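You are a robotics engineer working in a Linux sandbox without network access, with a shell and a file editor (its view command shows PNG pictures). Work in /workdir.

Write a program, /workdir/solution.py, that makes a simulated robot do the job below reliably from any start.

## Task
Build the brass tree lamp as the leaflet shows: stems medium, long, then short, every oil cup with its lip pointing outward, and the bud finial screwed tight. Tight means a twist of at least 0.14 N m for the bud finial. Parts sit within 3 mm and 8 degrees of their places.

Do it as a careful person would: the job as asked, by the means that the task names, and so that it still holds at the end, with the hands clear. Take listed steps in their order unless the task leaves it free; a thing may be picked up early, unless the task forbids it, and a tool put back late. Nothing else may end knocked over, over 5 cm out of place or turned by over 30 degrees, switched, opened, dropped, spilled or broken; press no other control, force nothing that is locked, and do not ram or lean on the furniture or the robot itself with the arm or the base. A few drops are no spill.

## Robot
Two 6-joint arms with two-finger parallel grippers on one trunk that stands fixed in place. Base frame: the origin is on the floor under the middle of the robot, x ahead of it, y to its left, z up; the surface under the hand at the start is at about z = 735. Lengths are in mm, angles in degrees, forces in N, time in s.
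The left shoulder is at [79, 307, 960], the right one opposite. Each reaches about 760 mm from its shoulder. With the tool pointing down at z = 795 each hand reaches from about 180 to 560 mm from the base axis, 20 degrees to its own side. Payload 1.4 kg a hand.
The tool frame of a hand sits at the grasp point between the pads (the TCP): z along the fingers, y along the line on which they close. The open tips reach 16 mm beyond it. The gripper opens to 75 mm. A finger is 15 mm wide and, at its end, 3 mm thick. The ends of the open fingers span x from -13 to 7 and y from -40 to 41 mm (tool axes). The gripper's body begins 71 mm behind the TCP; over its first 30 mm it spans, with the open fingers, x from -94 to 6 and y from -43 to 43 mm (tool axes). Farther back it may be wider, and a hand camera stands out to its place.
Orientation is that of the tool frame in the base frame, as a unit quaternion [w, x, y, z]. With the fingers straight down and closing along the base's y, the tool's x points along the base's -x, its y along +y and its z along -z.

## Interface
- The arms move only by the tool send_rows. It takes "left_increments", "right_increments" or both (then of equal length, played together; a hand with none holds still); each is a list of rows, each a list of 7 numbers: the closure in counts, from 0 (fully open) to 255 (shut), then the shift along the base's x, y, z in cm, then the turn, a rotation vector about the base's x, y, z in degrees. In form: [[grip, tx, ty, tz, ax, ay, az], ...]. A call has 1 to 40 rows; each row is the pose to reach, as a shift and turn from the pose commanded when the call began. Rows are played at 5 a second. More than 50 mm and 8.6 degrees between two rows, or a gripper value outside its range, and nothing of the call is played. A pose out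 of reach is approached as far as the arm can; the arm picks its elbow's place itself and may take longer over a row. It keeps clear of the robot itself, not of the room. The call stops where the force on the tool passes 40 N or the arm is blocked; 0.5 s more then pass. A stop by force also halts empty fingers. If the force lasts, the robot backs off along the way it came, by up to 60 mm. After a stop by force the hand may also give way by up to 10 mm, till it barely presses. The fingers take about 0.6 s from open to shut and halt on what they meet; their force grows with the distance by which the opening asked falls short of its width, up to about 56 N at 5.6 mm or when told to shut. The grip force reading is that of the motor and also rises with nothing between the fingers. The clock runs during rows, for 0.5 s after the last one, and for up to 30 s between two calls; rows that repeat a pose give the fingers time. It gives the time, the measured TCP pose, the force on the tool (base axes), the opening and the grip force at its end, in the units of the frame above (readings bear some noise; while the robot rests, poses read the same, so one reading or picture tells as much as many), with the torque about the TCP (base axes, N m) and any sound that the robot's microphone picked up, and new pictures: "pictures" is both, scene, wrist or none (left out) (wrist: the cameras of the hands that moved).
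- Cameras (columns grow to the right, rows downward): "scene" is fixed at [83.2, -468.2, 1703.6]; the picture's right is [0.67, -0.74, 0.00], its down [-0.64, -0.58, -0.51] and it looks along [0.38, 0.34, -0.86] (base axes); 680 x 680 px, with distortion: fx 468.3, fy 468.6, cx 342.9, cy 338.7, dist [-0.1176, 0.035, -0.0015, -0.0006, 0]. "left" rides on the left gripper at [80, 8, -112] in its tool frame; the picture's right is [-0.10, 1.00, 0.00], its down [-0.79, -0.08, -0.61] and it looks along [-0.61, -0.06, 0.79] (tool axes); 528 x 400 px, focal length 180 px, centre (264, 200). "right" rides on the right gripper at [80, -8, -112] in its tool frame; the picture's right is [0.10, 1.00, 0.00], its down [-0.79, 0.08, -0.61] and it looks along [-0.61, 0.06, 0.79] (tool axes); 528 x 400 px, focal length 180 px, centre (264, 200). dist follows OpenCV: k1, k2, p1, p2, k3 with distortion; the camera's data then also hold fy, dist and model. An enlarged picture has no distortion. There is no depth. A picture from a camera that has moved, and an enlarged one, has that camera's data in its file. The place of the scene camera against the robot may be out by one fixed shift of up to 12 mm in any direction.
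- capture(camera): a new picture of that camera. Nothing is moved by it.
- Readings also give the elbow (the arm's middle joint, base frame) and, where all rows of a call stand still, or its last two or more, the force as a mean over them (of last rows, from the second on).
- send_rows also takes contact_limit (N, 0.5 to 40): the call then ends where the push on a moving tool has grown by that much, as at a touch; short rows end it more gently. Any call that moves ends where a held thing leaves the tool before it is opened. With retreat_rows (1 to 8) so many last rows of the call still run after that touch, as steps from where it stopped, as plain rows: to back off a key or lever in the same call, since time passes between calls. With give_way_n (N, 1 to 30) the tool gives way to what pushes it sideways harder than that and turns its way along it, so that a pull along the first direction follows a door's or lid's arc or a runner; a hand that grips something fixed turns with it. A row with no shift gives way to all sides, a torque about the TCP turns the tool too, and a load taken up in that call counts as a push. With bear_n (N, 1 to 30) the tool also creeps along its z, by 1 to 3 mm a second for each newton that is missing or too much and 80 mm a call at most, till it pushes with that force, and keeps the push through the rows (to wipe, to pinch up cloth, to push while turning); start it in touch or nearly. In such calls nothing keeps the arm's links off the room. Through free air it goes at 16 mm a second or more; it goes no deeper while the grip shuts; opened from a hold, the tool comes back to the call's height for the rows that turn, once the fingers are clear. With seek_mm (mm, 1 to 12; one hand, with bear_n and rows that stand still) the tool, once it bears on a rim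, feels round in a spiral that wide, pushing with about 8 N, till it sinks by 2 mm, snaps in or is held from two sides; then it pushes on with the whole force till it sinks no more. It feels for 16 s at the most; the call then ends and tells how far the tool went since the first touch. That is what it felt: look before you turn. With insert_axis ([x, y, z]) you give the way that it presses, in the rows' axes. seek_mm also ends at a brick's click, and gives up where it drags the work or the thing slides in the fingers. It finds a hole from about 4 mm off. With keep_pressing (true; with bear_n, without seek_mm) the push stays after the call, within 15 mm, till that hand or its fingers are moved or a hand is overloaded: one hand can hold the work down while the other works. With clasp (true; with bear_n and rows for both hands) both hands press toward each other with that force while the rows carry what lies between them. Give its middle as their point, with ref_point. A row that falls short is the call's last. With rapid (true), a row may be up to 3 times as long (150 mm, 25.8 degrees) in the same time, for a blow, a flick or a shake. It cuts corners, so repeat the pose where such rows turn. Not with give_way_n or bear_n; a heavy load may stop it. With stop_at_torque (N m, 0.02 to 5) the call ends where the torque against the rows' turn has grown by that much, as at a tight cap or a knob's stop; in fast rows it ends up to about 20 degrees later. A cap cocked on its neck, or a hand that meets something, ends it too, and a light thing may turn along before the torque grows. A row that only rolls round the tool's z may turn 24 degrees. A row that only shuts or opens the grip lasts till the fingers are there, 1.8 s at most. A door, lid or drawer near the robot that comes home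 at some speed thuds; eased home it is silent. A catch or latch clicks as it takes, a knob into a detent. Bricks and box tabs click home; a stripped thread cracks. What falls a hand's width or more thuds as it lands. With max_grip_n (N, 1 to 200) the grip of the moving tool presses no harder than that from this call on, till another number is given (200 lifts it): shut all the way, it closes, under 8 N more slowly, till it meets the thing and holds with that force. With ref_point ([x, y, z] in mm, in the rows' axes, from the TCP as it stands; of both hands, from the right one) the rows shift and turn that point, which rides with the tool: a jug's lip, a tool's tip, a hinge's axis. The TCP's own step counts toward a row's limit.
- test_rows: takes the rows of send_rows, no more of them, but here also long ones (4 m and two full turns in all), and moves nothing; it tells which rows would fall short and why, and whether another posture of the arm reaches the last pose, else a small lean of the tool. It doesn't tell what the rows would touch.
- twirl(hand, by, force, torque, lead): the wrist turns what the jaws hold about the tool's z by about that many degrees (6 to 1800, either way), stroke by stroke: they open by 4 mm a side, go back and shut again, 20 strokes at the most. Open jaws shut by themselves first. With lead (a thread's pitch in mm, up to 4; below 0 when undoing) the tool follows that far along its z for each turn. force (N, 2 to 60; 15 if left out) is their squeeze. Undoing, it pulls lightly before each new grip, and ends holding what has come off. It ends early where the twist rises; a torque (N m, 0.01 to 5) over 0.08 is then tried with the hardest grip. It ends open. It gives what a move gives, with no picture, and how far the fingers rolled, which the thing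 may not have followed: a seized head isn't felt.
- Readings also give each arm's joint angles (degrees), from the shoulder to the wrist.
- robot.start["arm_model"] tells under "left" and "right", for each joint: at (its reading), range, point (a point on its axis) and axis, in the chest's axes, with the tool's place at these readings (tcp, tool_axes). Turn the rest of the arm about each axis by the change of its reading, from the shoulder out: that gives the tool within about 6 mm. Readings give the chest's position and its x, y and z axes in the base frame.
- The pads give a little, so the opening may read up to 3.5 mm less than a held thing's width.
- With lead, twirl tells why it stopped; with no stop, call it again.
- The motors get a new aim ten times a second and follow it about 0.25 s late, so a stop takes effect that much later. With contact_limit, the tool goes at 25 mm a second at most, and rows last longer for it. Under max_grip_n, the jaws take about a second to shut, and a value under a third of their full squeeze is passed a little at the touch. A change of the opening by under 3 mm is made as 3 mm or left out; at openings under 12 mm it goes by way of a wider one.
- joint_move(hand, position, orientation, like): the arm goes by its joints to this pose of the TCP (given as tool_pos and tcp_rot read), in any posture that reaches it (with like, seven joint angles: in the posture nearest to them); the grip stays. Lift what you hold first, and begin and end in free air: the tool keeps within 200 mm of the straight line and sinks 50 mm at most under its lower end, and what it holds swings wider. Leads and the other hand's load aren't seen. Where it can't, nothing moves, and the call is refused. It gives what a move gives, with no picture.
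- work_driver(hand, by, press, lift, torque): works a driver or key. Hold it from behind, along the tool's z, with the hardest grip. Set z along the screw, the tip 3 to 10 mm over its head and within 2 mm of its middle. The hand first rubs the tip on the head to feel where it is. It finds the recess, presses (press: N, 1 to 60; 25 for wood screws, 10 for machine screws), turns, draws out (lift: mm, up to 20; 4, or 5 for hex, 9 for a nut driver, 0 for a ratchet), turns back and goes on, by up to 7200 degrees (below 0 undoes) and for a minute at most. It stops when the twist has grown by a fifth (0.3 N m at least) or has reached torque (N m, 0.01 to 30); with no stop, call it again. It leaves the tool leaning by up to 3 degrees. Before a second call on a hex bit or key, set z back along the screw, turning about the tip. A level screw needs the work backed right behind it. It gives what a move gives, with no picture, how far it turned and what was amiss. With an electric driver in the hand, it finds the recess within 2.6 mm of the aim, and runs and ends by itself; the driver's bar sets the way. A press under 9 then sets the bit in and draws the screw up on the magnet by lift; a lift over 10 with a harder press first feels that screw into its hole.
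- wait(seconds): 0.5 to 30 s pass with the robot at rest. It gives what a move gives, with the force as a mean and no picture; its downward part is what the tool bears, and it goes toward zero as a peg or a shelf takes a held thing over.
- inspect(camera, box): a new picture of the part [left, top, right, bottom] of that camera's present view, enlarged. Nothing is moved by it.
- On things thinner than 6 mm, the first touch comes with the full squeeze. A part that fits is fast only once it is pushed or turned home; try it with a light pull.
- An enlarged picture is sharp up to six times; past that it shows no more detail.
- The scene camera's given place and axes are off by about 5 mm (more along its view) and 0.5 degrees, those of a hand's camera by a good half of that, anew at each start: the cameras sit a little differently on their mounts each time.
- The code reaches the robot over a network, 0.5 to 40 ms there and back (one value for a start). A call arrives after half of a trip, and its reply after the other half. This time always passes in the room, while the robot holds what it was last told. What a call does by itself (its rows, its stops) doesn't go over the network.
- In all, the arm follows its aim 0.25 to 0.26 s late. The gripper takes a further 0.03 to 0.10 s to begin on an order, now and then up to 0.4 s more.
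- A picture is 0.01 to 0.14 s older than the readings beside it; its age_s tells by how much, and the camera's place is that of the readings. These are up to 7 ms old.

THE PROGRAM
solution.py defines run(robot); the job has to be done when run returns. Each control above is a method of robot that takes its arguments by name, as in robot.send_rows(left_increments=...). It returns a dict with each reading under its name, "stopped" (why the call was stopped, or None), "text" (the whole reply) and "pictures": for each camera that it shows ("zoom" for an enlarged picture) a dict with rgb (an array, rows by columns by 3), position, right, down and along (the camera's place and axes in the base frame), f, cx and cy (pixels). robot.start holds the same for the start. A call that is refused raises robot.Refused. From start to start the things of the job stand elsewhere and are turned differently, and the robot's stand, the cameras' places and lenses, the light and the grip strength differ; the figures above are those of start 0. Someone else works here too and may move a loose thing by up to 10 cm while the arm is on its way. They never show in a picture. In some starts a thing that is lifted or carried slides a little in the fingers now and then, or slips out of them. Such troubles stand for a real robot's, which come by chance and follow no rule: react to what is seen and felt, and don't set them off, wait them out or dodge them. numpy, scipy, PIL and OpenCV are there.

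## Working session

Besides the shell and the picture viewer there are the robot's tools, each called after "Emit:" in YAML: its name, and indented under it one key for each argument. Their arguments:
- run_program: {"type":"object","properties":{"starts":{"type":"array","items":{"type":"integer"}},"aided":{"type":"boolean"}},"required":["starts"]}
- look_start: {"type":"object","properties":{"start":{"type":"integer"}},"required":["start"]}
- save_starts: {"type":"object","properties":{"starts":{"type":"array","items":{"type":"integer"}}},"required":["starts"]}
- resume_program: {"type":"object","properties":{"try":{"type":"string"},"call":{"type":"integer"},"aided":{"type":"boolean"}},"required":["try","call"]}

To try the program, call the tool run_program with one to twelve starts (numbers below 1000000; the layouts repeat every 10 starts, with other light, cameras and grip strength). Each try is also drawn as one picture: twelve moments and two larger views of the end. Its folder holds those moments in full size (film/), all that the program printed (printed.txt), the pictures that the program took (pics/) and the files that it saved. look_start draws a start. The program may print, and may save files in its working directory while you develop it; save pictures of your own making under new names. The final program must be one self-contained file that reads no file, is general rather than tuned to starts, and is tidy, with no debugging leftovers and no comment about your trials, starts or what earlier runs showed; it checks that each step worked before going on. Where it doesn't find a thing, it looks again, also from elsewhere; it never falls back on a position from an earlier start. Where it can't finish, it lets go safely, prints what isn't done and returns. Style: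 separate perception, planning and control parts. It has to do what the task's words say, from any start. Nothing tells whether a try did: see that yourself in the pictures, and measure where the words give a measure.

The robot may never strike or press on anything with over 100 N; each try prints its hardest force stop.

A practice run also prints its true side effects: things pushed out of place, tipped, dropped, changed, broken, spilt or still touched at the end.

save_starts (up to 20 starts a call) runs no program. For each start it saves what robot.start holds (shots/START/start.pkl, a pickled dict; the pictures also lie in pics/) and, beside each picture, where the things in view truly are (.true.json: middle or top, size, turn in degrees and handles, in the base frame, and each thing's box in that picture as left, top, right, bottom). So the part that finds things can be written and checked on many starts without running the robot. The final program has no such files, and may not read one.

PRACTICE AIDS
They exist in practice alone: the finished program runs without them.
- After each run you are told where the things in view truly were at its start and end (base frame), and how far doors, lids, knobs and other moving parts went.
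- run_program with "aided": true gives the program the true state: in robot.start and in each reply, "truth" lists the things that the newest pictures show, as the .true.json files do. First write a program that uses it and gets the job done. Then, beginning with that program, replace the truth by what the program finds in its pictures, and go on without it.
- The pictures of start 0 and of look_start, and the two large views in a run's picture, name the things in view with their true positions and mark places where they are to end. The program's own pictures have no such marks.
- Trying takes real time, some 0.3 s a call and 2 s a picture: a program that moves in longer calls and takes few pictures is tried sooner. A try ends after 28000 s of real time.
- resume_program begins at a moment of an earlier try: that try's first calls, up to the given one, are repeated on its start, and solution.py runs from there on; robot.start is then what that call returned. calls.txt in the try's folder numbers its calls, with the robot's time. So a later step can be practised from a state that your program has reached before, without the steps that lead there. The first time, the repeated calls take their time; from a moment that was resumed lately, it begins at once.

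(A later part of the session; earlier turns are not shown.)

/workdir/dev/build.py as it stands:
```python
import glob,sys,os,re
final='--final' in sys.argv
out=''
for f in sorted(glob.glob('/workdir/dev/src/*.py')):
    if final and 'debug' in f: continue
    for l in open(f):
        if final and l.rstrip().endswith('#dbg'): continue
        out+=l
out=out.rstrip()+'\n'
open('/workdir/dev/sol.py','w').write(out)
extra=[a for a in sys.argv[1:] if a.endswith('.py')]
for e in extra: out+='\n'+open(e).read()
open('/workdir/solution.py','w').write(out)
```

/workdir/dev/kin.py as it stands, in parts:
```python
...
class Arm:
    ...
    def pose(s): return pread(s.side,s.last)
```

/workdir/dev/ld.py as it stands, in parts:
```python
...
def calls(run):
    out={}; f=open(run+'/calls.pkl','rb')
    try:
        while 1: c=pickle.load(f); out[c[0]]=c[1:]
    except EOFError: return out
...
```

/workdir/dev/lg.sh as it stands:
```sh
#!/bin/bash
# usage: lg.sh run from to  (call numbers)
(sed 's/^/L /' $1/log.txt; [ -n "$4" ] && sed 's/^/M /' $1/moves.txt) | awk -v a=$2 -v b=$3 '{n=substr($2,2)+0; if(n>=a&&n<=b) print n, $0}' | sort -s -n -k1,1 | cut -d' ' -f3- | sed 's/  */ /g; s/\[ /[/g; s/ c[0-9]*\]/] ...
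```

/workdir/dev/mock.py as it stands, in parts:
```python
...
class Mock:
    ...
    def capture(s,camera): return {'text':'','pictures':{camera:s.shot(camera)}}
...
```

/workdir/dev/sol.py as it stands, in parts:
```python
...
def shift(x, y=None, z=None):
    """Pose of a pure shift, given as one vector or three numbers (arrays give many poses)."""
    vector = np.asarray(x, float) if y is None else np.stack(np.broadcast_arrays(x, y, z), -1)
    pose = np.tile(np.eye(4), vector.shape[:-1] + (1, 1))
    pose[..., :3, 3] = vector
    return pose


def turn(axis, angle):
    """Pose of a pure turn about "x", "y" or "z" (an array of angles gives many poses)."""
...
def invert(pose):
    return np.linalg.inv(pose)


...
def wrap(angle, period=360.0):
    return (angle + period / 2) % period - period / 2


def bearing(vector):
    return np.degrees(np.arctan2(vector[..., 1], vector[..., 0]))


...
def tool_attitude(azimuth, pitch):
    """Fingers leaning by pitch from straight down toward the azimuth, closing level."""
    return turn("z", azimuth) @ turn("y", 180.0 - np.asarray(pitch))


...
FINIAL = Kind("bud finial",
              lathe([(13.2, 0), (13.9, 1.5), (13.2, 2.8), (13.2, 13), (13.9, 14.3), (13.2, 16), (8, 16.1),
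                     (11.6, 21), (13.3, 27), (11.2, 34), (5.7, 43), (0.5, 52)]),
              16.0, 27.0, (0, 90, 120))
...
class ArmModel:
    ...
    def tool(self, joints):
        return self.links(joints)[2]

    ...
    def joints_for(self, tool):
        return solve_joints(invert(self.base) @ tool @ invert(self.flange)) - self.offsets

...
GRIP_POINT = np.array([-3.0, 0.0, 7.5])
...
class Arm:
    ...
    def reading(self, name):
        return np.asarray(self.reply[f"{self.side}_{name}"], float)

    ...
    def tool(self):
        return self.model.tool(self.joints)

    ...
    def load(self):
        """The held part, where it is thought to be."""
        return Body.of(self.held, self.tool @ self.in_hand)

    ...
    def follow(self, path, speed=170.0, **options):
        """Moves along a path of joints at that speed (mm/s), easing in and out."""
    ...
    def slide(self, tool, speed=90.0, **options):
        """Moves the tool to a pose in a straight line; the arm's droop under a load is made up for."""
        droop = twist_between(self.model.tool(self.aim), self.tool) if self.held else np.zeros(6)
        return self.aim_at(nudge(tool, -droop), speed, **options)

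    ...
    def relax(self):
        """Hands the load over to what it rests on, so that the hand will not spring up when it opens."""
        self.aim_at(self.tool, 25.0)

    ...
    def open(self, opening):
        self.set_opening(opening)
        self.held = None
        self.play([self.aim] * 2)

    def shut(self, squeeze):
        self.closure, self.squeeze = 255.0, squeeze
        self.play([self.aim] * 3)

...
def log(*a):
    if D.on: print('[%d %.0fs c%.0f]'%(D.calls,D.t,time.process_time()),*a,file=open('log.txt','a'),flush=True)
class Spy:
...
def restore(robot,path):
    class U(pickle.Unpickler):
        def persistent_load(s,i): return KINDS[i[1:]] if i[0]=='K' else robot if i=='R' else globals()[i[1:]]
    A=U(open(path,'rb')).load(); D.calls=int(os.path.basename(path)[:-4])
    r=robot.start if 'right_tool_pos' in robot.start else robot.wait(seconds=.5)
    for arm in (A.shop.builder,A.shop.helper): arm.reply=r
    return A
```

```bash
cd /workdir && W=200 dev/lg.sh runs/015_start1 0 999 | cut -c1-190 | tail -150
```

```text
[368 502s] stroke 5 0.75 0.00 [2.1 -1.1 225.41] [3.43 -2.41 0.01] tilt 1.3
[371 506s] shut load [1.76 -1.08 225.1] az 69.8 lag [-0.03 0.28 -0.12 0.1 -0.1 -0.3] F [-6.6 -1.6 0.6] M [0.01 -0.19 -0.03] w 25.6 
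[371 506s] ==== CKPT stroke
[372 508s] cw load [0.78 0.12 225.62] az 47.9 lag [-0.06 0.14 0.03 -0.92 1.1 0.32] F [4.3 -0.2 5.4] M [0.06 0.1 0.08] w 25.6 
[373 509s] cw load [0.69 -0.8 225.63] az 26.2 lag [0.11 0.04 0.33 -1.55 -0.18 0.42] F [3. 0.8 4.7] M [-0.03 0.08 0.08] w 25.6 
[374 510s] cw load [0.03 -0.39 225.27] az 4.5 lag [0.12 0.24 0.62 -2.33 -0.18 0.18] F [3. 1.6 5.] M [-0.13 0.08 0.06] w 25.6 
[375 512s] cw load [-0.13 0.27 224.98] az -17.7 lag [0.01 0.67 0.37 -2.73 -0.05 -0.] F [-3.6 -2.1 -0.8] M [-0.01 -0.11 0.07] w 25.6 
[376 513s] cw load [-0.58 1.05 224.85] az -39.6 lag [-0.09 0.79 0.53 -3.79 0.16 -0.05] F [-4.8 -2.2 -0.5] M [0.07 -0.1 0.04] w 25.6 
[380 519s] stroke 6 0.81 0.00 [2.33 -0.04 224.54] [3.2 -0.92 -0.39] tilt 1.2
[383 523s] shut load [2.21 0.47 224.44] az 70.0 lag [-0.08 0.08 0.1 0. 0.5 -0.1] F [4.3 1. 3.7] M [0.01 0.11 0.] w 25.6 
[383 523s] ==== CKPT stroke
[384 524s] cw load [1.54 0.51 223.96] az 48.2 lag [0.02 0.31 0.33 -0.58 0.49 -0.47] F [-6.2 -1.6 0.] M [-0.02 -0.21 -0.04] w 25.6 
[385 526s] cw load [1.64 0.04 223.46] az 26.0 lag [0.02 0.19 0.1 -0.59 -0.2 -0.88] F [-5.8 -1.9 0.] M [-0.02 -0.18 0.08] w 25.6 
[386 528s] cw load [0.98 -0.03 223.83] az 4.1 lag [-0.07 0.24 0.25 -1.12 -0.5 -0.41] F [-3.3 -1.5 0.9] M [-0.06 -0.11 0.03] w 25.6 
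[387 529s] cw load [0.4 0.4 224.06] az -17.5 lag [-0.04 0.1 0.61 -1.67 -0.61 -0.09] F [-2.3 -0.7 0.9] M [-0.14 0.08 0.02] w 25.6 
[388 530s] cw load [-0.03 1.11 223.6] az -39.8 lag [0.1 0.36 0.32 -2.09 -0.6 -0.42] F [-3.5 -2.4 0.7] M [-0.06 0.01 0.07] w 25.6 
[392 536s] stroke 7 0.77 0.00 [1.82 -1.37 224.94] [2.03 -2.22 1.21] tilt 1.4
[395 540s] shut load [1.53 -1.46 224.84] az 70.0 lag [-0. -0. 0. -0. -0.2 -0.1] F [-0.9 0.3 -0.5] M [0. 0.14 -0.04] w 25.6 
[395 540s] ==== CKPT stroke
[396 542s] cw load [0.48 -1.45 224.76] az 47.9 lag [0.06 0.25 -0.04 -0.97 -0.2 -0.07] F [4.4 0.9 2.6] M [-0.01 0.19 -0.08] w 25.6 
[397 544s] cw load [-0.15 -0.99 224.15] az 26.3 lag [0.07 0.34 0.36 -1.63 -0.17 -0.57] F [-4.1 -0.8 -0.3] M [-0.08 -0.13 0.06] w 25.6 
[398 545s] cw load [-0.84 -0.28 224.01] az 4.3 lag [-0.11 0.64 0.28 -2.52 0.03 -0.61] F [-4.7 -2.1 -0.3] M [0.05 -0.14 0.08] w 25.6 
[399 546s] cw load [-0.99 0.81 223.92] az -17.7 lag [-0.02 0.74 0.3 -3.25 0.29 -0.6] F [-6.8 -1.4 -0.4] M [0.13 -0.12 0.07] w 25.6 
[400 548s] cw load [-0.87 1.22 223.66] az -39.9 lag [0.12 1. 0.12 -4.06 -0.11 -0.74] F [-6.2 -3.1 -0.4] M [0.08 -0.12 0.05] w 25.6 
[404 553s] stroke 8 0.82 0.00 [1.9 -0.39 224.38] [3.17 -1.5 0.62] tilt 0.9
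[407 557s] shut load [2.3 -0.29 223.98] az 69.8 lag [0.04 -0.25 -0.04 -0. 0.2 -0.4] F [-4.8 -0.7 0.2] M [-0.02 0.04 0.03] w 25.6 
[407 557s] ==== CKPT stroke
[408 559s] cw load [1.77 -0.33 223.61] az 48.0 lag [0.41 -0.03 0.09 -0.44 0.01 -0.66] F [-3.3 -0.6 1.3] M [-0.03 0.02 -0.11] w 25.6 
[409 560s] cw load [0.99 0.29 223.9] az 26.1 lag [0.28 0.18 0.21 -1.17 0.46 -0.26] F [2.6 1.6 3.] M [-0.1 0.09 0.08] w 25.6 
[410 561s] cw load [0.55 0.35 223.88] az 4.2 lag [-0.09 0.44 0.32 -1.82 0.21 -0.18] F [3.2 0.9 4.1] M [0.06 0.14 0.08] w 25.6 
[411 563s] cw load [0.51 0.31 223.5] az -17.5 lag [0.1 0.32 0.58 -2.29 -0.52 -0.46] F [-0.5 -0.6 1.9] M [-0.1 0.09 0.] w 25.6 
[412 564s] cw load [-0.17 0.96 223.38] az -39.7 lag [0.01 0.37 0.39 -3.29 -0.45 -0.49] F [0.5 0.2 0.6] M [0.07 -0.1 0.01] w 25.6 
[416 570s] stroke 9 0.79 0.00 [1.75 -1.94 224.49] [2.13 -2.98 1.41] tilt 1.7
[419 574s] shut load [2.11 -2.39 224.29] az 69.9 lag [0. 0. -0. 0.2 -0.4 -0.2] F [0.9 0.7 2.3] M [-0.08 0.07 0.] w 25.6 
[419 574s] ==== CKPT stroke
[420 576s] cw load [0.55 -1.26 224.31] az 48.1 lag [0.11 0.26 0.22 -1.27 0.68 -0.07] F [-0.9 -0.1 0.7] M [0.07 -0.09 0.02] w 25.6 
[421 577s] cw load [-0.49 -0.56 224.38] az 26.1 lag [-0.01 0.62 0.21 -2.73 0.93 0.12] F [3.1 0.4 3.4] M [0. 0.02 0.06] w 25.6 
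[422 578s] cw load [-1.03 -0.22 223.62] az 4.2 lag [-0.16 0.92 0.26 -4.04 0.5 -0.53] F [-5.7 -2.4 -0.2] M [0.05 -0.11 0.05] w 25.6 
[423 580s] cw load [-0.65 0.26 224.13] az -17.7 lag [-0.17 0.94 0.4 -4.71 -0.05 0.07] F [2.8 1.3 5.9] M [-0.08 0.1 0.06] w 25.6 
[424 581s] cw load [-0.86 1.23 223.45] az -39.4 lag [0.05 1.11 0.75 -6.08 -0.01 -0.49] F [-5.5 -2.2 0.2] M [0.05 0.06 0.1] w 25.6 
[428 588s] stroke 10 0.73 0.00 [2.29 -0.94 223.65] [3.38 -1.91 -0.08] tilt 1.4
[431 592s] shut load [2.21 -0.9 223.55] az 69.9 lag [0. -0. 0. -0. 0. -0.1] F [-0.3 -0.8 -0.2] M [-0.01 -0.07 0.02] w 25.6 
[431 592s] ==== CKPT stroke
[432 593s] cw load [1.82 -0.59 223.18] az 48.3 lag [0.29 0.09 0.37 -0.33 0.18 -0.37] F [-6.7 -0.8 0.] M [-0.03 -0.29 0.09] w 25.6 
[433 595s] cw load [1.16 -0.25 223.05] az 26.2 lag [0.12 0.36 0.33 -1.05 0.47 -0.38] F [-5.4 -0.9 -1.1] M [-0.03 -0.14 -0.06] w 25.6 
[434 597s] cw load [0.76 -0.54 223.02] az 4.3 lag [0.05 0.34 0.37 -1.78 -0.14 -0.32] F [-0.2 -0.1 1.8] M [-0.12 -0.02 0.08] w 25.6 
[435 598s] cw load [0.47 -0.09 223.15] az -17.6 lag [0.04 0.25 0.49 -2.35 -0.21 -0.09] F [-2.1 -1. 0.3] M [-0.13 0.09 0.06] w 25.6 
[436 599s] cw load [0.04 0.87 223.11] az -39.7 lag [0.06 0.58 0.4 -3.09 0.17 -0.02] F [-4. -1.7 -0.9] M [-0.02 0. 0.04] w 25.6 
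[440 606s] stroke 11 0.80 0.00 [2.63 -0.2 222.69] [2.84 -0.98 -0.62] tilt 1.4
[443 610s] shut load [2.43 0.35 222.69] az 69.8 lag [0.08 -0.08 -0.1 -0.2 0.5 0.] F [0.5 0.2 1.9] M [0.03 0.14 -0.03] w 25.6 
[443 610s] ==== CKPT stroke
[444 612s] cw load [1.86 0.88 222.72] az 47.9 lag [0.16 -0.09 0.06 -0.76 1. 0.14] F [3.9 0. 2.3] M [0.15 0.08 -0.01] w 25.6 
[445 613s] cw load [1.42 0.51 222.52] az 26.5 lag [0.19 0.2 0.69 -1.33 0.39 0.05] F [1.2 -0.4 3.3] M [-0.05 -0.08 0.] w 25.6 
[446 614s] cw load [0.79 0.56 222.3] az 4.3 lag [-0.01 0.36 0.46 -2.04 0.17 -0.08] F [-2.3 -1.2 0.5] M [-0.01 0.06 0.04] w 25.6 
[447 616s] cw load [0.65 0.31 222.22] az -17.8 lag [0.15 0.26 0.38 -2.41 -0.72 -0.05] F [-2.1 -1. 0.5] M [-0.17 0.05 0.] w 25.6 
[448 617s] cw load [0.01 1.46 222.21] az -39.8 lag [-0.04 0.72 0.36 -3. -0.16 0.02] F [-5.2 -3.4 0.7] M [0.14 -0.2 -0.01] w 25.6 
[452 623s] stroke 12 0.84 0.00 [2.35 -0.49 222.84] [2.57 -2.05 0.34] tilt 1.2
[455 627s] shut load [2.14 -0.35 222.64] az 69.9 lag [-0. -0. -0. -0.1 0.1 -0.2] F [-2.2 -0.9 -0.5] M [0.03 0.08 -0.05] w 25.6 
[455 627s] ==== CKPT stroke
[456 628s] cw load [1.43 -0.4 222.15] az 48.1 lag [0.04 0.37 0.24 -0.68 0.01 -0.57] F [-5.6 -0.8 0.6] M [-0.04 -0.23 0.01] w 25.6 
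[457 630s] cw load [0.77 -0.12 222.25] az 26.1 lag [0. 0.16 0.27 -1.44 0.04 -0.39] F [-1.5 0.1 1.7] M [-0.07 0.01 0.06] w 25.6 
[458 631s] cw load [0.22 0.47 222.4] az 4.4 lag [-0. 0.25 0.56 -2.15 0.11 -0.13] F [2.1 0.6 2.8] M [-0.08 0.01 0.06] w 25.6 
[459 632s] cw load [-0.04 0.64 222.02] az -17.6 lag [-0.08 0.42 0.54 -2.8 -0.35 -0.41] F [-3.4 -1.1 -0.4] M [-0.13 0.1 0.] w 25.6 
[460 634s] cw load [-0.28 1.67 221.97] az -39.8 lag [-0.06 0.88 0.33 -3.41 -0.05 -0.35] F [-4.9 -2.3 0.1] M [0.18 -0.13 0.02] w 25.6 
[464 640s] stroke 13 0.80 0.00 [2.5 -1.49 222.65] [2.9 -2.65 0.57] tilt 0.9
[467 644s] shut load [2.2 -1.17 222.65] az 69.9 lag [0.06 -0.09 -0.01 -0.1 0.2 0.] F [2.7 0.2 4.1] M [-0.03 0.05 -0.04] w 25.6 
[467 644s] ==== CKPT stroke
[468 645s] cw load [1.43 -1.27 222.37] az 48.1 lag [0.19 0.19 0.21 -0.76 0.05 -0.17] F [-3.8 0.2 0.1] M [-0.03 -0.27 0.09] w 25.6 
[469 647s] cw load [1.01 -1.01 222.77] az 26.1 lag [0.22 -0.01 0.23 -1.28 -0. 0.32] F [4.1 0.8 5.3] M [-0.1 0.06 0.06] w 25.6 
[470 648s] cw load [0.49 -1.81 222.54] az 4.5 lag [0.03 0.21 0.58 -1.87 -1.2 0.19] F [-1.3 0.1 0.5] M [-0.22 -0.07 0.05] w 25.6 
[471 649s] cw load [-0.02 -0.31 222.16] az -17.4 lag [0.06 0.19 0.7 -2.28 -0.39 -0.08] F [-2.5 0. -0.3] M [-0.21 0.1 0.03] w 25.6 
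[472 651s] cw load [-0.45 1.02 221.94] az -39.8 lag [-0.05 0.66 0.24 -3.01 0.25 -0.21] F [-4.3 -1. -0.5] M [0.03 -0.05 0.] w 25.6 
[476 657s] stroke 14 0.81 0.00 [1.79 -1.71 222.3] [2.59 -3.04 0.27] tilt 1.3
[479 661s] shut load [1.64 -1.18 222.1] az 69.7 lag [-0. -0. 0. -0.1 0.5 -0.2] F [0.9 0.8 1.9] M [-0.01 0.06 -0.04] w 25.6 
[479 661s] ==== CKPT stroke
[480 662s] cw load [0.81 -1.03 221.92] az 47.9 lag [0.01 0.22 0.21 -0.84 0.65 -0.27] F [-5.5 -1.1 -0.4] M [0. -0.2 -0.08] w 25.6 
[481 664s] cw load [-0.03 -0.82 221.9] az 26.4 lag [-0.05 0.52 0.61 -1.7 0.55 -0.17] F [-5.9 -2. 1.] M [-0.07 -0.2 0.09] w 25.6 
[482 665s] cw load [-0.42 -0.63 221.68] az 4.2 lag [-0.03 0.15 0.43 -2.47 0.16 -0.32] F [1.7 0.5 4.1] M [-0.16 0.07 0.03] w 25.6 
[483 667s] cw load [-0.49 -0.02 221.59] az -17.8 lag [0.04 0.4 0.44 -2.82 0.02 -0.3] F [-5.7 -2. -0.1] M [0. -0.08 0.1] w 25.6 
[484 668s] cw load [-0.66 1.67 221.15] az -39.7 lag [-0. 0.52 0.59 -3.55 1.02 -0.63] F [-6. -2.9 -0.5] M [0.07 -0.1 0.06] w 25.6 
[488 674s] stroke 15 0.74 0.00 [2.42 -1.28 221.67] [3.48 -3.54 0.22] tilt 1.1
[491 678s] shut load [2.22 -0.63 221.46] az 70.0 lag [-0.01 -0.03 0.16 -0.1 0.6 -0.2] F [1. -0.8 0.] M [0.04 0.01 0.04] w 25.6 
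[491 678s] ==== CKPT stroke
[492 680s] cw load [1.25 -0.33 221.4] az 48.0 lag [0.14 0.08 0.2 -1.02 0.85 -0.16] F [6.1 1.2 2.6] M [0.11 0.24 0.09] w 25.6 
[493 681s] cw load [0.64 -0.01 221.2] az 25.9 lag [0.18 0.15 0.11 -1.8 0.84 -0.25] F [5.3 0.9 2.9] M [0.04 0.15 0.11] w 25.6 
[494 682s] cw load [0.15 0.16 220.87] az 4.2 lag [0.13 0.15 0.38 -2.65 0.46 -0.48] F [-1.4 -1.2 -0.3] M [-0.03 0.05 0.05] w 25.6 
[495 684s] cw load [-0.23 1.25 220.69] az -17.8 lag [0.12 0.42 0.37 -3.38 0.85 -0.55] F [-3.5 -1.4 -0.4] M [0.04 0.08 0.03] w 25.6 
[496 685s] cw load [-0.37 1.89 220.33] az -40.0 lag [0.28 1.2 0.14 -4.1 0.67 -0.78] F [-4.8 -1.6 -0.7] M [0.19 -0.22 -0.03] w 25.6 
[500 692s] stroke 16 0.82 0.00 [3.11 0.74 220.74] [3.89 -1.35 -0.09] tilt 0.8
[503 696s] shut load [2.4 1.9 220.85] az 69.8 lag [0.21 -0.27 -0.13 -0.3 0.9 0.1] F [5.9 0.3 4.1] M [0.03 0.23 0.] w 25.6 
[503 696s] ==== CKPT stroke
[504 698s] cw load [2.4 1.23 220.37] az 48.1 lag [0.22 0.16 0.1 -0.13 0.2 -0.26] F [-5.3 -0.6 -0.9] M [-0.06 -0.1 -0.03] w 25.6 
[505 699s] cw load [2.04 1.16 220.29] az 26.3 lag [-0.01 -0.07 0.31 -0.32 0.14 -0.26] F [0.5 -0.1 0.7] M [0.04 0.01 0.05] w 25.6 
[506 700s] cw load [1.68 0.89 220.39] az 4.4 lag [0.08 -0.43 0.47 -0.55 -0.37 -0.08] F [0.3 -1.2 2.1] M [0.01 0.03 0.03] w 25.6 
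[507 702s] cw load [1.28 1.15 220.35] az -17.8 lag [-0.17 -0.13 0.27 -0.52 -0.33 -0.03] F [1. -1.4 1.7] M [0.3 -0.09 0.06] w 25.6 
[508 703s] cw load [0.4 1.25 219.85] az -40.4 lag [-0.3 0.16 -0.33 -1.05 -0.61 -0.45] F [-5. -3.5 -0.6] M [0.29 -0.27 0.05] w 25.6 
[512 709s] stroke 17 0.74 0.00 [2.67 -0.4 220.93] [2.42 -1.57 0.69] tilt 0.4
[515 713s] shut load [2.15 0.54 221.23] az 69.9 lag [0.11 -0.2 0.07 -0.6 0.9 0.3] F [5.6 1.1 5.2] M [0.01 0.29 0.02] w 25.6 
[515 713s] ==== CKPT stroke
[516 715s] cw load [1.44 0.78 220.65] az 48.0 lag [0.26 0.21 0.2 -1.16 1.08 -0.16] F [-4.3 -0.7 0.4] M [0.03 -0.16 -0.01] w 25.6 
[517 716s] cw load [1.03 0.37 220.64] az 26.2 lag [0.08 0.32 0.41 -1.67 0.47 -0.07] F [-4.6 -1.9 0.] M [0.26 0.01 0.06] w 25.6 
[518 718s] cw load [0.39 0.74 220.62] az 4.3 lag [0.03 0.17 0.46 -2.39 0.44 -0.] F [1.3 0.8 3.4] M [0.11 0.1 0.01] w 25.6 
[519 719s] cw load [-0.02 1.46 220.52] az -18.0 lag [0.12 0.72 0.22 -2.81 0.5 0.03] F [-6.1 -2.8 -0.3] M [0.12 -0.17 0.07] w 25.6 
[520 721s] cw load [-0.31 2.07 220.21] az -40.1 lag [-0.07 0.72 0.11 -3.6 0.45 -0.21] F [-5.4 -1.7 0.4] M [0.11 -0.14 0.04] w 25.6 
[524 727s] stroke 18 0.80 0.00 [2.5 -1.52 221.13] [3.14 -3.65 0.7] tilt 0.4
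[527 731s] shut load [2.15 -0.16 221.53] az 70.1 lag [0.14 -0.2 0.04 -0.4 1.3 0.4] F [5.3 0.8 3.6] M [0.01 0.13 -0.02] w 25.6 
[527 731s] ==== CKPT stroke
[528 732s] cw load [1.84 -1.12 221.56] az 48.4 lag [0.17 -0.06 0.33 -0.64 0.3 0.53] F [0.3 -0.3 1.9] M [0.05 -0.02 0.01] w 25.6 
[529 733s] cw load [1.12 -0.79 221.25] az 26.4 lag [0.14 -0.01 0.3 -1.02 0.46 0.32] F [2.4 1.3 4.] M [-0.12 -0.03 0.01] w 25.6 
[530 735s] cw load [0.71 -1.16 220.52] az 4.4 lag [0.09 -0.04 0.35 -1.27 -0.32 -0.31] F [-5.9 -1.4 0.4] M [-0.08 -0.18 0.05] w 25.6 
[531 736s] cw load [0.17 0.46 221.06] az -17.7 lag [0.01 -0.26 0.21 -1.62 0.73 0.31] F [3.4 1. 5.1] M [-0.12 0.13 0.01] w 25.6 
[532 738s] cw load [-0.21 0.9 220.79] az -39.6 lag [0.2 0.51 0.38 -2.12 0.4 0.19] F [-0.3 -0.1 0.] M [0.1 -0.04 0.03] w 25.6 
[536 743s] stroke 19 0.81 0.00 [2.56 -0.41 220.33] [2.82 -1.08 -0.47] tilt 1.1
[539 747s] shut load [2.31 -0.15 220.13] az 69.9 lag [-0. -0. 0. -0.1 0.2 -0.2] F [-4.5 -1.3 -0.1] M [0.02 -0.04 -0.02] w 25.6 
[539 747s] ==== CKPT stroke
[540 749s] cw load [1.92 -0.75 220.56] az 48.1 lag [0.29 0.09 0.21 -0.44 -0.52 0.33] F [4.7 1.3 3.4] M [-0.05 0.14 0.02] w 25.6 
[541 751s] cw load [1.27 -0.4 219.96] az 26.0 lag [0.2 -0.01 0.08 -0.94 -0.3 -0.18] F [-4.3 -1.7 0.1] M [-0.06 -0.16 0.09] w 25.6 
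[542 752s] cw load [0.73 -0.26 220.32] az 4.4 lag [0.22 0.07 0.49 -1.45 -0.62 0.29] F [2.7 0.9 4.4] M [-0.15 0.05 0.03] w 25.6 
[543 753s] cw load [0.08 1.1 219.73] az -17.8 lag [0.12 0.44 0.34 -2.05 0.2 -0.18] F [-4.6 -1.8 -0.1] M [0.07 -0.11 0.02] w 25.6 
[544 755s] cw load [-0.12 1.62 219.7] az -39.4 lag [0.11 0.4 0.66 -2.91 -0.03 -0.12] F [-4. -2.4 -0.7] M [-0.01 0.15 0.02] w 25.6 
[548 761s] stroke 20 0.72 0.00 [2.69 0.05 219.56] [3.01 -1.27 -0.54] tilt 1.2
[551 765s] shut load [2.38 0.79 219.45] az 70.0 lag [-0.04 -0.14 -0.09 -0.2 0.7 -0.1] F [0.7 -0.3 0.3] M [0.05 -0.01 -0.04] w 25.6 
[551 765s] ==== CKPT stroke
[552 767s] cw load [1.96 0.77 218.98] az 48.2 lag [-0.01 0.07 0.12 -0.53 0.65 -0.47] F [-5.4 -0.8 0.6] M [-0.02 -0.15 -0.03] w 25.6 
[553 768s] cw load [1.58 -0.15 219.17] az 26.2 lag [-0.08 0.28 0.14 -0.87 -0.41 -0.17] F [-4.6 -0.7 -0.1] M [-0.01 -0.1 0.05] w 25.6 
[554 770s] cw load [1.24 0.05 219.34] az 4.6 lag [0. -0.01 0.55 -1.01 -0.65 0.09] F [4.5 0.3 4.2] M [-0.1 0.1 0.] w 25.6 
[555 771s] cw load [0.56 1.02 218.47] az -16.6 lag [-0.27 0.28 1.31 -1.43 -0.11 -0.68] F [-3.5 -2.5 -0.2] M [0.02 -0.05 0.1] w 25.6 
[556 773s] cw load [0.77 1.13 218.97] az -38.5 lag [-0.49 0.18 1.39 -1.48 -0.59 -0.12] F [-3.1 -1.5 -0.4] M [0. 0.04 0.19] w 25.9 
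[560 779s] stroke 21 0.81 0.00 [2.61 -0.7 219.85] [1.79 -1.16 0.78] tilt 0.4
[563 783s] shut load [2.88 -0.46 219.55] az 70.0 lag [0.01 -0.02 0.06 -0.2 0.4 -0.3] F [2.8 -0.6 2.7] M [0.03 0.01 0.08] w 25.9 
[563 783s] ==== CKPT stroke
[564 784s] cw load [4.52 2.26 219.49] az 48.7 lag [0.58 -0.32 0.76 1.38 2.85 -0.27] F [5.2 0.9 2.7] M [0.05 0.13 0.12] w 26.3 
[565 785s] cw load [5.5 1.02 219.62] az 27.5 lag [0.42 -0.7 1.63 1.35 2.39 -0.05] F [3.3 1.3 2.5] M [-0.04 -0.01 0.21] w 26.3 
[566 787s] cw load [5.34 0.02 220.] az 4.7 lag [0.5 -0.49 0.81 0.9 2.55 0.45] F [0. 0.8 0.7] M [0.08 -0.01 0.11] w 25.9 
[567 788s] cw load [3.44 -1.31 219.62] az -16.9 lag [0.6 -0.07 1.25 -0.86 2.12 0.22] F [-2.1 -0.1 0.] M [-0.02 -0.01 0.13] w 26.6 
[568 789s] cw load [4.1 -2.83 219.58] az -38.7 lag [0.19 -0.36 1.43 0.04 0.9 0.21] F [2.9 1.1 4.5] M [-0.01 0.07 0.22] w 25.9 
[572 795s] stroke 22 0.83 0.00 [2.59 -1.53 220.21] [-1.33 0.97 0.55] tilt 0.4
[575 799s] shut load [1.81 -1.72 220.22] az 70.4 lag [-0.08 -0.35 0.19 0. -0.5 -0.] F [0.4 0.1 2.1] M [-0.02 0.04 -0.03] w 25.9 
[575 799s] ==== CKPT stroke
[576 800s] cw load [-2.37 -3.32 220.12] az 48.8 lag [-0.68 0.65 0.59 -3.84 -1.9 0.04] F [3.2 -0.8 5.7] M [0.13 0.15 0.12] w 26.3 
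[577 802s] cw load [-3.13 -2.34 219.62] az 27.5 lag [-0.93 0.6 1.37 -4.31 -2.58 -0.39] F [-1. -0.4 1.8] M [-0.16 -0.02 0.18] w 25.9 
[578 804s] cw load [-7.99 -0.42 219.36] az 5.0 lag [-0.47 2.02 0.85 -8.85 -2.63 -0.45] F [-6.7 -2.9 -0.5] M [0.15 -0.09 0.16] w 25.2 
[579 805s] cw load [-6.44 1.83 219.5] az -16.2 lag [-1.26 1.53 1.61 -8.7 -3.75 -0.32] F [0.4 0.2 4.4] M [-0.12 0.01 0.16] w 25.9 
[580 807s] cw load [-7.28 6.72 219.7] az -38.1 lag [-0.54 2.27 1.76 -11.23 -1.91 0.08] F [2.1 1. 5.3] M [0. -0.01 0.24] w 25.6 
[580 807s] ==== CKPT tight
[581 808s] more load [-6.91 7.24 219.43] az -41.4 lag [-0.64 2.6 1.43 -11.18 -1.79 -0.21] F [-5.5 -2.2 -0.3] M [0.05 -0.03 0.1] w 25.6 
[582 809s] more load [-6.12 7.03 219.08] az -44.5 lag [-0.94 2.62 1.39 -10.87 -2.34 -0.6] F [-6.2 -2.7 -1.] M [-0.01 -0.11 0.15] w 25.6 
[583 810s] more load [-5.35 6.87 219.69] az -47.4 lag [-0.87 2.35 1.42 -10.66 -2.94 0.01] F [3.8 2.2 5.5] M [-0.26 0.32 -0.02] w 25.9 
[584 811s] more load [-4.41 6.62 219.1] az -50.4 lag [-0.77 2.17 1.5 -10.24 -3.59 -0.58] F [-5.5 -2.7 0.5] M [-0.16 0.1 0.12] w 25.9 
[586 814s] Traceback (most recent call last):
```

```bash
cd /workdir && W=200 dev/lg.sh runs/015_start1 0 367 | cut -c1-170 | head -60; tail -12 runs/015_start1/log.txt; cat runs/015_start1/printed.txt | tail; ls runs/015_start1; python3 - <<'EOF'
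import pickle
f=open('/workdir/runs/015_start1/calls.pkl','rb')
import collections
while True:
    try: c=pickle.load(f)
    except EOFError: break
    if c[3].get('sound') or 'sound' in c[3]['text']: print(c[0],c[3].get('sound'))
print(c[3].keys())
EOF
```

```text
 File "solution.py", line 2126, in run
 b.relax(); b.open(38); b.slide(shift(0,0,50)@b.tool)
 ~~~~~~~^^^^^^^^^^^^^^^^^^^^^^
 File "solution.py", line 1388, in slide
 return self.aim_at(nudge(tool, -droop), speed, **options)
 ~~~~~~~~~~~^^^^^^^^^^^^^^^^^^^^^^^^^^^^^^^^^^^^^^^
 File "solution.py", line 1382, in aim_at
 raise Setback("a pose is out of reach")
<run_path>.Setback: a pose is out of reach

[296 393s] sight 0.92 0.64 [-0.06 -0.7 -0.5 -0.55 -0.1 0.68]
[296 393s] line up [0.02 1.38 -0. -0.51 -0.78 -4.2] base [-0.02 -0.21 0.11 3.14 -1.92 0.14]
[299 394s] sight 0.93 0.60 [-0.37 -0.38 -0.47 -0.18 -0.07 0.17]
[299 394s] line up [-0.29 0.36 -0. 0.01 0.61 0.29] base [-0.06 -0.12 -0.12 2.33 -0.96 0.37]
[301 397s] push 14.6 load [2.39 0.83 227.69] az 74.9 lag [-0.08 0.46 -0.29 -1.13 0.35 -0.85] F [2.7 -0.5 2.5] M [-0.07 0.06 0.] w 26.3 
[303 405s] cw load [0.45 0.11 226.99] az -39.8 lag [-0.19 0.59 -0.03 -3.07 -0.35 -1.19] F [-6. -3.3 -2.] M [0.19 -0.11 0.05] w 26.3 
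[308 412s] stroke 0 0.81 0.00 [1.78 -0.79 227.46] [1.54 -0.67 0.36] tilt 0.8
[311 416s] shut load [1.51 -0.68 227.46] az 69.8 lag [0. -0. -0. 0. 0. 0.] F [4.8 2. 3.8] M [-0.05 0.07 0.02] w 26.6 
[311 416s] ==== CKPT stroke
[312 417s] cw load [1.09 -0.61 226.88] az 48.1 lag [0.27 0.14 0.27 -0.35 -0.03 -0.48] F [-1.3 0.6 2.8] M [-0.07 -0.08 0.01] w 26.6 
[313 420s] cw load [0.52 -1.25 226.47] az 25.8 lag [0.03 0.33 -0. -0.93 -0.71 -0.79] F [-6.3 -1.8 0.8] M [-0.06 -0.13 -0.04] w 26.3 
[314 422s] cw load [0.28 -0.2 227.03] az 3.9 lag [-0.04 0.22 0.05 -1.07 -0.06 -0.13] F [3. 2.1 3.] M [-0.04 0.04 -0.05] w 26.3 
[315 423s] cw load [-0.32 0.8 226.93] az -17.7 lag [-0.02 0.49 0.51 -1.87 0.48 -0.11] F [4. 1.4 3.7] M [0. 0.05 0.09] w 26.3 
[316 425s] cw load [-0.86 1.41 226.6] az -39.9 lag [-0.03 0.48 0.31 -3.09 0.54 -0.35] F [-2.6 -0.5 0.4] M [0.04 0.03 0.1] w 26.3 
[320 432s] stroke 1 0.78 0.00 [1.22 -1.13 227.15] [2.21 -2.09 0.37] tilt 1.3
[323 435s] shut load [1.27 -1.25 226.95] az 69.9 lag [-0. 0. 0. -0. -0.1 -0.2] F [-1.2 0.3 -0.1] M [-0.02 -0.09 -0.03] w 26.3 
[323 435s] ==== CKPT stroke
[324 438s] cw load [0.78 -1.03 226.37] az 47.9 lag [0.19 0.19 -0.04 -0.42 0.06 -0.67] F [-4.8 -0.7 0.2] M [0.01 -0.05 -0.02] w 26.3 
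[325 440s] cw load [-0.28 -0.61 226.26] az 26.0 lag [-0.02 0.4 0.07 -1.53 0.38 -0.67] F [-4.8 -0.9 -0.1] M [0.03 -0.07 0.02] w 25.6 
[326 442s] cw load [-0.87 -0.87 226.71] az 4.3 lag [-0.05 0.55 0.37 -2.42 -0.43 -0.12] F [3.5 0.7 4.3] M [-0.01 0.11 0.01] w 25.6 
[327 443s] cw load [-1.65 0.44 226.43] az -17.6 lag [-0.2 0.71 0.48 -3.45 0.16 -0.31] F [-3.8 -1.6 0.2] M [-0.02 -0.04 0.06] w 25.6 
[328 444s] cw load [-1.39 1.19 226.34] az -39.5 lag [0.15 1.01 0.57 -3.93 -0.18 -0.25] F [2.5 1.4 2.9] M [-0.12 0.15 0.03] w 25.6 
[332 450s] stroke 2 0.78 0.00 [1.23 -0.98 226.56] [2.92 -2.21 0.42] tilt 1.7
[335 454s] shut load [1.36 -1.22 226.47] az 69.8 lag [0.02 0.01 -0.09 0. -0.2 -0.1] F [-0.9 0.5 0.3] M [0.07 -0.04 0.01] w 25.6 
[335 454s] ==== CKPT stroke
[336 456s] cw load [0.15 -0.14 226.49] az 48.1 lag [0.16 -0.06 0.18 -1.21 0.82 0.03] F [5.7 1.6 3.7] M [0.04 0.17 0.05] w 25.6 
[337 457s] cw load [-0.27 -0.3 226.47] az 26.2 lag [0.08 0.39 0.33 -1.97 0.3 0.13] F [4.7 2.2 3.1] M [0.03 0.13 0.09] w 25.6 
[338 459s] cw load [-0.25 -0.59 226.14] az 4.2 lag [0.02 0.46 0.26 -2.39 -0.5 -0.11] F [3.1 1.6 1.8] M [-0.02 0.12 0.09] w 25.6 
[339 460s] cw load [-0.98 0.64 225.42] az -17.5 lag [0.14 0.81 0.63 -3.37 0.12 -0.69] F [-5.1 -1.4 0.] M [0.06 -0.1 0.] w 25.6 
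[340 462s] cw load [-1.07 0.43 225.39] az -39.8 lag [0.1 1.17 0.32 -4.17 -0.79 -0.64] F [-5.6 -3.1 -0.7] M [0.1 -0.23 -0.01] w 25.6 
[344 468s] stroke 3 0.77 0.00 [1.96 -0.64 226.15] [3.24 -1.28 0.46] tilt 0.8
[347 472s] shut load [1.43 -0.52 226.05] az 69.8 lag [0. -0. -0. -0.2 0. -0.1] F [3.5 1.5 2.9] M [-0.01 0.09 0.01] w 25.6 
[347 472s] ==== CKPT stroke
[348 473s] cw load [0.94 -0.26 226.07] az 48.1 lag [-0.06 -0.06 0.31 -0.69 0.25 0.02] F [-0.6 -0.6 3.] M [-0.01 -0.08 0.07] w 25.6 
[349 475s] cw load [0.36 -0.41 225.76] az 26.1 lag [-0.13 0.04 0.32 -1.37 -0.03 -0.18] F [-3.4 -0.7 0.3] M [-0.02 -0.12 0.08] w 25.6 
[350 476s] cw load [0.24 -0.78 225.9] az 4.5 lag [-0.07 0.21 0.73 -1.56 -0.87 0.08] F [3.1 0.9 3.7] M [-0.15 0.02 0.06] w 25.6 
[351 477s] cw load [-0.35 -0.16 226.] az -17.4 lag [0.01 0.35 0.87 -2.1 -0.74 0.29] F [1. 1. 3.6] M [-0.12 0.07 0.05] w 25.6 
[352 479s] cw load [-0.76 1.24 225.97] az -39.8 lag [-0.06 0.24 0.46 -2.78 0.09 0.35] F [-1.8 -0.6 0.7] M [-0.09 0.2 0.05] w 25.6 
[356 485s] stroke 4 0.79 0.00 [1.37 -1.91 226.29] [2.33 -3.25 0.22] tilt 0.9
[359 489s] shut load [1.21 -1.95 226.3] az 70.0 lag [0.05 -0.1 0.08 -0.1 -0.1 0.] F [2.6 0.8 4.5] M [0. 0.15 -0.04] w 25.6 
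[359 489s] ==== CKPT stroke
[360 490s] cw load [0.15 -1.06 226.01] az 48.3 lag [0.17 0.25 0.37 -1.02 0.74 -0.17] F [-1.7 -1.2 0.4] M [0.08 0.02 0.01] w 25.6 
[361 492s] cw load [-0.71 -0.76 225.81] az 26.4 lag [0.15 0.14 0.46 -2.34 0.72 -0.27] F [2.3 0.2 4.4] M [0. 0.09 0.07] w 25.6 
[362 493s] cw load [-1.27 -0.19 225.65] az 4.2 lag [0.15 0.57 0.27 -3.34 0.68 -0.3] F [-4.2 -1. 0.1] M [-0.02 -0.01 0.1] w 25.6 
[363 494s] cw load [-1.05 -0.52 225.47] az -17.7 lag [0.13 0.69 0.38 -3.92 -0.45 -0.39] F [-6.5 -2.1 -0.2] M [0.01 -0.12 0.1] w 25.6 
[364 496s] cw load [-0.98 0.9 225.11] az -39.8 lag [0.18 1. 0.3 -4.44 0.23 -0.63] F [-5.9 -1. -0.1] M [0.11 -0.11 0.02] w 25.6 
[584 811s c4] more load [ -4.41   6.62 219.1 ] az -50.4 lag [ -0.77   2.17   1.5  -10.24  -3.59  -0.58] F [-5.5 -2.7  0.5] M [-0.16  0.1   0.12] w 25.9 
[586 814s c4] Traceback (most recent call last):
  File "solution.py", line 2126, in run
    b.relax(); b.open(38); b.slide(shift(0,0,50)@b.tool)
                           ~~~~~~~^^^^^^^^^^^^^^^^^^^^^^
  File "solution.py", line 1388, in slide
    return self.aim_at(nudge(tool, -droop), speed, **options)
           ~~~~~~~~~~~^^^^^^^^^^^^^^^^^^^^^^^^^^^^^^^^^^^^^^^
  File "solution.py", line 1382, in aim_at
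    raise Setback("a pose is out of reach")
<run_path>.Setback: a pose is out of reach

calls.pkl
calls.txt
ck
dbg
film
film.png
log.txt
moves.txt
pics
printed.txt
solution.py
dict_keys(['stopped', 'text', 'time', 'left_tool_pos', 'left_tcp_rot', 'left_contact_force', 'left_mean force', 'left_moment', 'left_gripper_width', 'left_finger_force', 'left_joint angles', 'left_elbow', 'right_tool_pos', 'right_tcp_rot', 'right_contact_force', 'right_mean force', 'right_moment', 'right_gripper_width', 'right_finger_force', 'right_joint angles', 'right_elbow', "right joints allow a turn about the tool's z of", 'chest position', 'chest axes', 'truth'])
```

View /workdir/runs/015_start1/film.png

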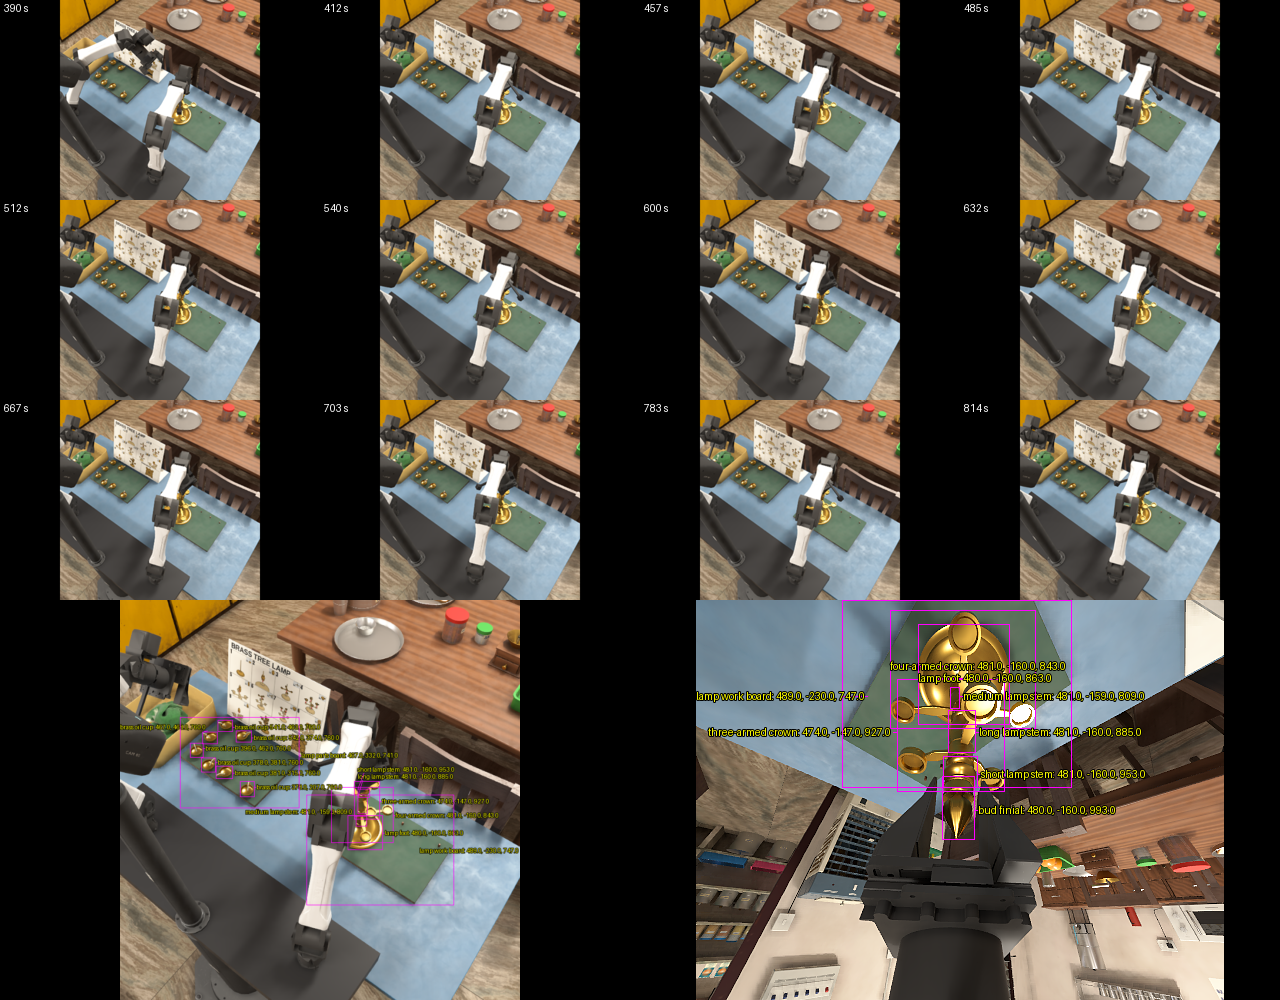

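```bash
cd /workdir && head -3 runs/015_start1/calls.txt | cut -c1-200; tail -3 runs/015_start1/calls.txt | cut -c1-200; ls runs/015_start1/ck; python3 - <<'EOF'
import pickle
f=open('/workdir/runs/015_start1/calls.pkl','rb')
while True:
    try: c=pickle.load(f)
    except EOFError: break
print([t for t in c[3]['truth']] if isinstance(c[3]['truth'],list) and 0 else type(c[3]['truth']))
T=c[3]['truth']
for t in (T if isinstance(T,list) else T.items()):
    if 'finial' in str(t)[:80] or 'foot' in str(t)[:80]: print(str(t)[:600])
print(c[3]['right_mean force'],c[3]["right joints allow a turn about the tool's z of"])
EOF
```

```text
1 2.8 s send_rows
2 2.8 s inspect
3 5.6 s send_rows
584 810.9 s send_rows
585 812.2 s send_rows
586 814.1 s send_rows
311.pkl
323.pkl
335.pkl
347.pkl
359.pkl
371.pkl
383.pkl
395.pkl
407.pkl
419.pkl
431.pkl
443.pkl
455.pkl
467.pkl
479.pkl
491.pkl
503.pkl
515.pkl
527.pkl
539.pkl
551.pkl
563.pkl
575.pkl
580.pkl
<class 'list'>
{'name': 'bud finial', 'centre': [480.0, -160.0, 993.0], 'size': [27.0, 27.0, 52.0], 'yaw': -40.0, 'tilt': 0, 'foot_top_z': [967.0, 1019.0]}
{'name': 'lamp foot', 'centre': [480.0, -160.0, 863.0], 'size': [146.0, 146.0, 233.0], 'yaw': -91.0, 'tilt': 0, 'foot_top_z': [747.0, 980.0]}
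[-0.03, -0.2, -0.13] [40.0, -10.0]
```

```bash
cd /workdir && cat > dev/x4.py <<'EOF'
def orbit(arm,pt,angle,sink=0,speed=60,**o):
    t0=arm.model.tool(arm.aim); s=np.linspace(0,1,int(abs(angle)/3)+2)
    T=shift(0.,0.,-sink*s)@shift(pt)@turn('z',angle*s)@shift(-pt)@t0
    return arm.follow(arm.model.joints_for(T),speed,**o)
def st(A,tag):
    b=A.builder; r=b.robot.capture(camera='right'); T={t['name']:t for t in r.get('truth',[])}
    log(tag,'load',b.load.pose[:3,3]-A.scene.foot.pose[:3,3] if b.held else '','az %.1f'%(bearing(b.tool[:3,1])-90),'lag',b.lag,'dq',b.joints-b.aim,'F',b.reading('contact_force'),'M',b.reading('moment'),'w %.1f'%b.opening,[(T[n]['centre'],T[n]['yaw']) for n in('bud finial','lamp foot') if n in T],[k for k in b.reply if 'sound' in k])

def run(robot):
    A=restore(Spy(robot),'/workdir/runs/015_start1/ck/539.pkl'); b=A.builder; f=A.fitting; sc=A.scene
    try:
        fin=b.load; fin.pose=shift(fin.pose[:3,3]); g=lambda az: shift(fin.pose[:3,3])@shift(0,0,16)@tool_attitude(az,20.)@shift(-GRIP_POINT)
        for k in range(3):
            b.shut(45); b.held=FINIAL; b.in_hand=invert(b.tool)@fin.pose; b.in_hand[1,3]=0; b.relax(); st(A,'shut'); pt=b.load.pose[:3,3]
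            s=orbit(b,pt,-110,0.4,stop_at_torque=0.15); st(A,'cw %s'%s)
            if s and k: break
            b.relax(); b.open(45); orbit(b,pt,wrap(70-(bearing(b.tool[:3,1])-90)),speed=150); fin.pose[2,3]-=0.4; b.slide(g(70),40)
        b.relax(); b.open(45); orbit(b,pt,wrap(70-(bearing(b.tool[:3,1])-90)),speed=150); b.slide(g(70),40)
        b.shut(45); b.held=FINIAL; b.in_hand=invert(b.tool)@fin.pose; b.in_hand[1,3]=0; b.relax(); st(A,'shut'); pt=b.load.pose[:3,3]
        for i in range(22):
            s=orbit(b,pt,-1.5 if i<10 else -4); st(A,'more')
        b.relax(); b.open(45); st(A,'open')
    except Exception:
        import traceback; log(traceback.format_exc())
EOF
python3 dev/build.py dev/x4.py
```

```text
(no output)
```

Emit:
resume_program:
  try: "015_start1"
  call: 539
  aided: true

```text
start 1: the program ran to its end; ended at 800 s after 68 calls; force stops 0; side effects: none; picture: runs/016_start1/film.png
truly, at the start (base frame, mm): medium lamp stem middle [626.0, -260.0, 757.0], turned 176.0 degrees; four-armed crown middle [499.0, 242.0, 759.0], turned -90.0 degrees; brass oil cup middle [396.0, 462.0, 760.0], turned 60.0 degrees; brass oil cup middle [467.0, 468.0, 760.0], turned 100.0 degrees; brass oil cup middle [541.0, 463.0, 760.0], turned 110.0 degrees; brass oil cup middle [378.0, 207.0, 760.0], turned 30.0 degrees; long lamp stem middle [516.0, -315.0, 777.0], turned 2.0 degrees; three-armed crown middle [405.0, -378.0, 759.0], turned -77.0 degrees; brass oil cup middle [381.0, 315.0, 760.0], turned 158.0 degrees; brass oil cup middle [378.0, 381.0, 760.0], turned 0.0 degrees; brass oil cup middle [542.0, 374.0, 760.0], turned -30.0 degrees; short lamp stem middle [558.0, -461.0, 751.0], turned -176.0 degrees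; bud finial middle [588.0, -143.0, 760.0], turned -126.0 degrees; lamp foot middle [478.0, -160.0, 863.0], turned -90.0 degrees; washing basket middle [420.0, 655.0, 780.0], turned 0.0 degrees; green school t-shirt middle [423.0, 661.0, 769.0], its own corners (two of the hem, then the upper outer ends) [[436.0, 628.0, 745.0], [440.0, 654.0, 740.0], [508.0, 719.0, 740.0], [321.0, 634.0, 740.0]], the middle of its top edge [405.0, 705.0, 741.0], 22% lying open
truly, at the end (base frame, mm): medium lamp stem middle [480.0, -159.0, 809.0], turned 153.0 degrees; four-armed crown middle [480.0, -160.0, 843.0], turned 178.0 degrees; brass oil cup middle [396.0, 462.0, 760.0], turned 60.0 degrees; brass oil cup middle [467.0, 468.0, 760.0], turned 100.0 degrees; brass oil cup middle [541.0, 463.0, 760.0], turned 110.0 degrees; brass oil cup middle [378.0, 207.0, 760.0], turned 30.0 degrees; long lamp stem middle [480.0, -159.0, 885.0], turned 34.0 degrees; three-armed crown middle [474.0, -146.0, 927.0], turned 26.0 degrees; brass oil cup middle [381.0, 315.0, 760.0], turned 158.0 degrees; brass oil cup middle [378.0, 381.0, 760.0], turned 0.0 degrees; brass oil cup middle [542.0, 374.0, 760.0], turned -30.0 degrees; short lamp stem middle [480.0, -160.0, 953.0], turned 73.0 degrees; bud finial middle [480.0, -160.0, 993.0], turned -54.0 degrees; lamp foot middle [480.0, -160.0, 863.0], turned -91.0 degrees; lamp work board middle [489.0, -230.0, 747.0], turned -90.0 degrees; lamp parts board middle [467.0, 332.0, 741.0], turned -90.0 degrees
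```

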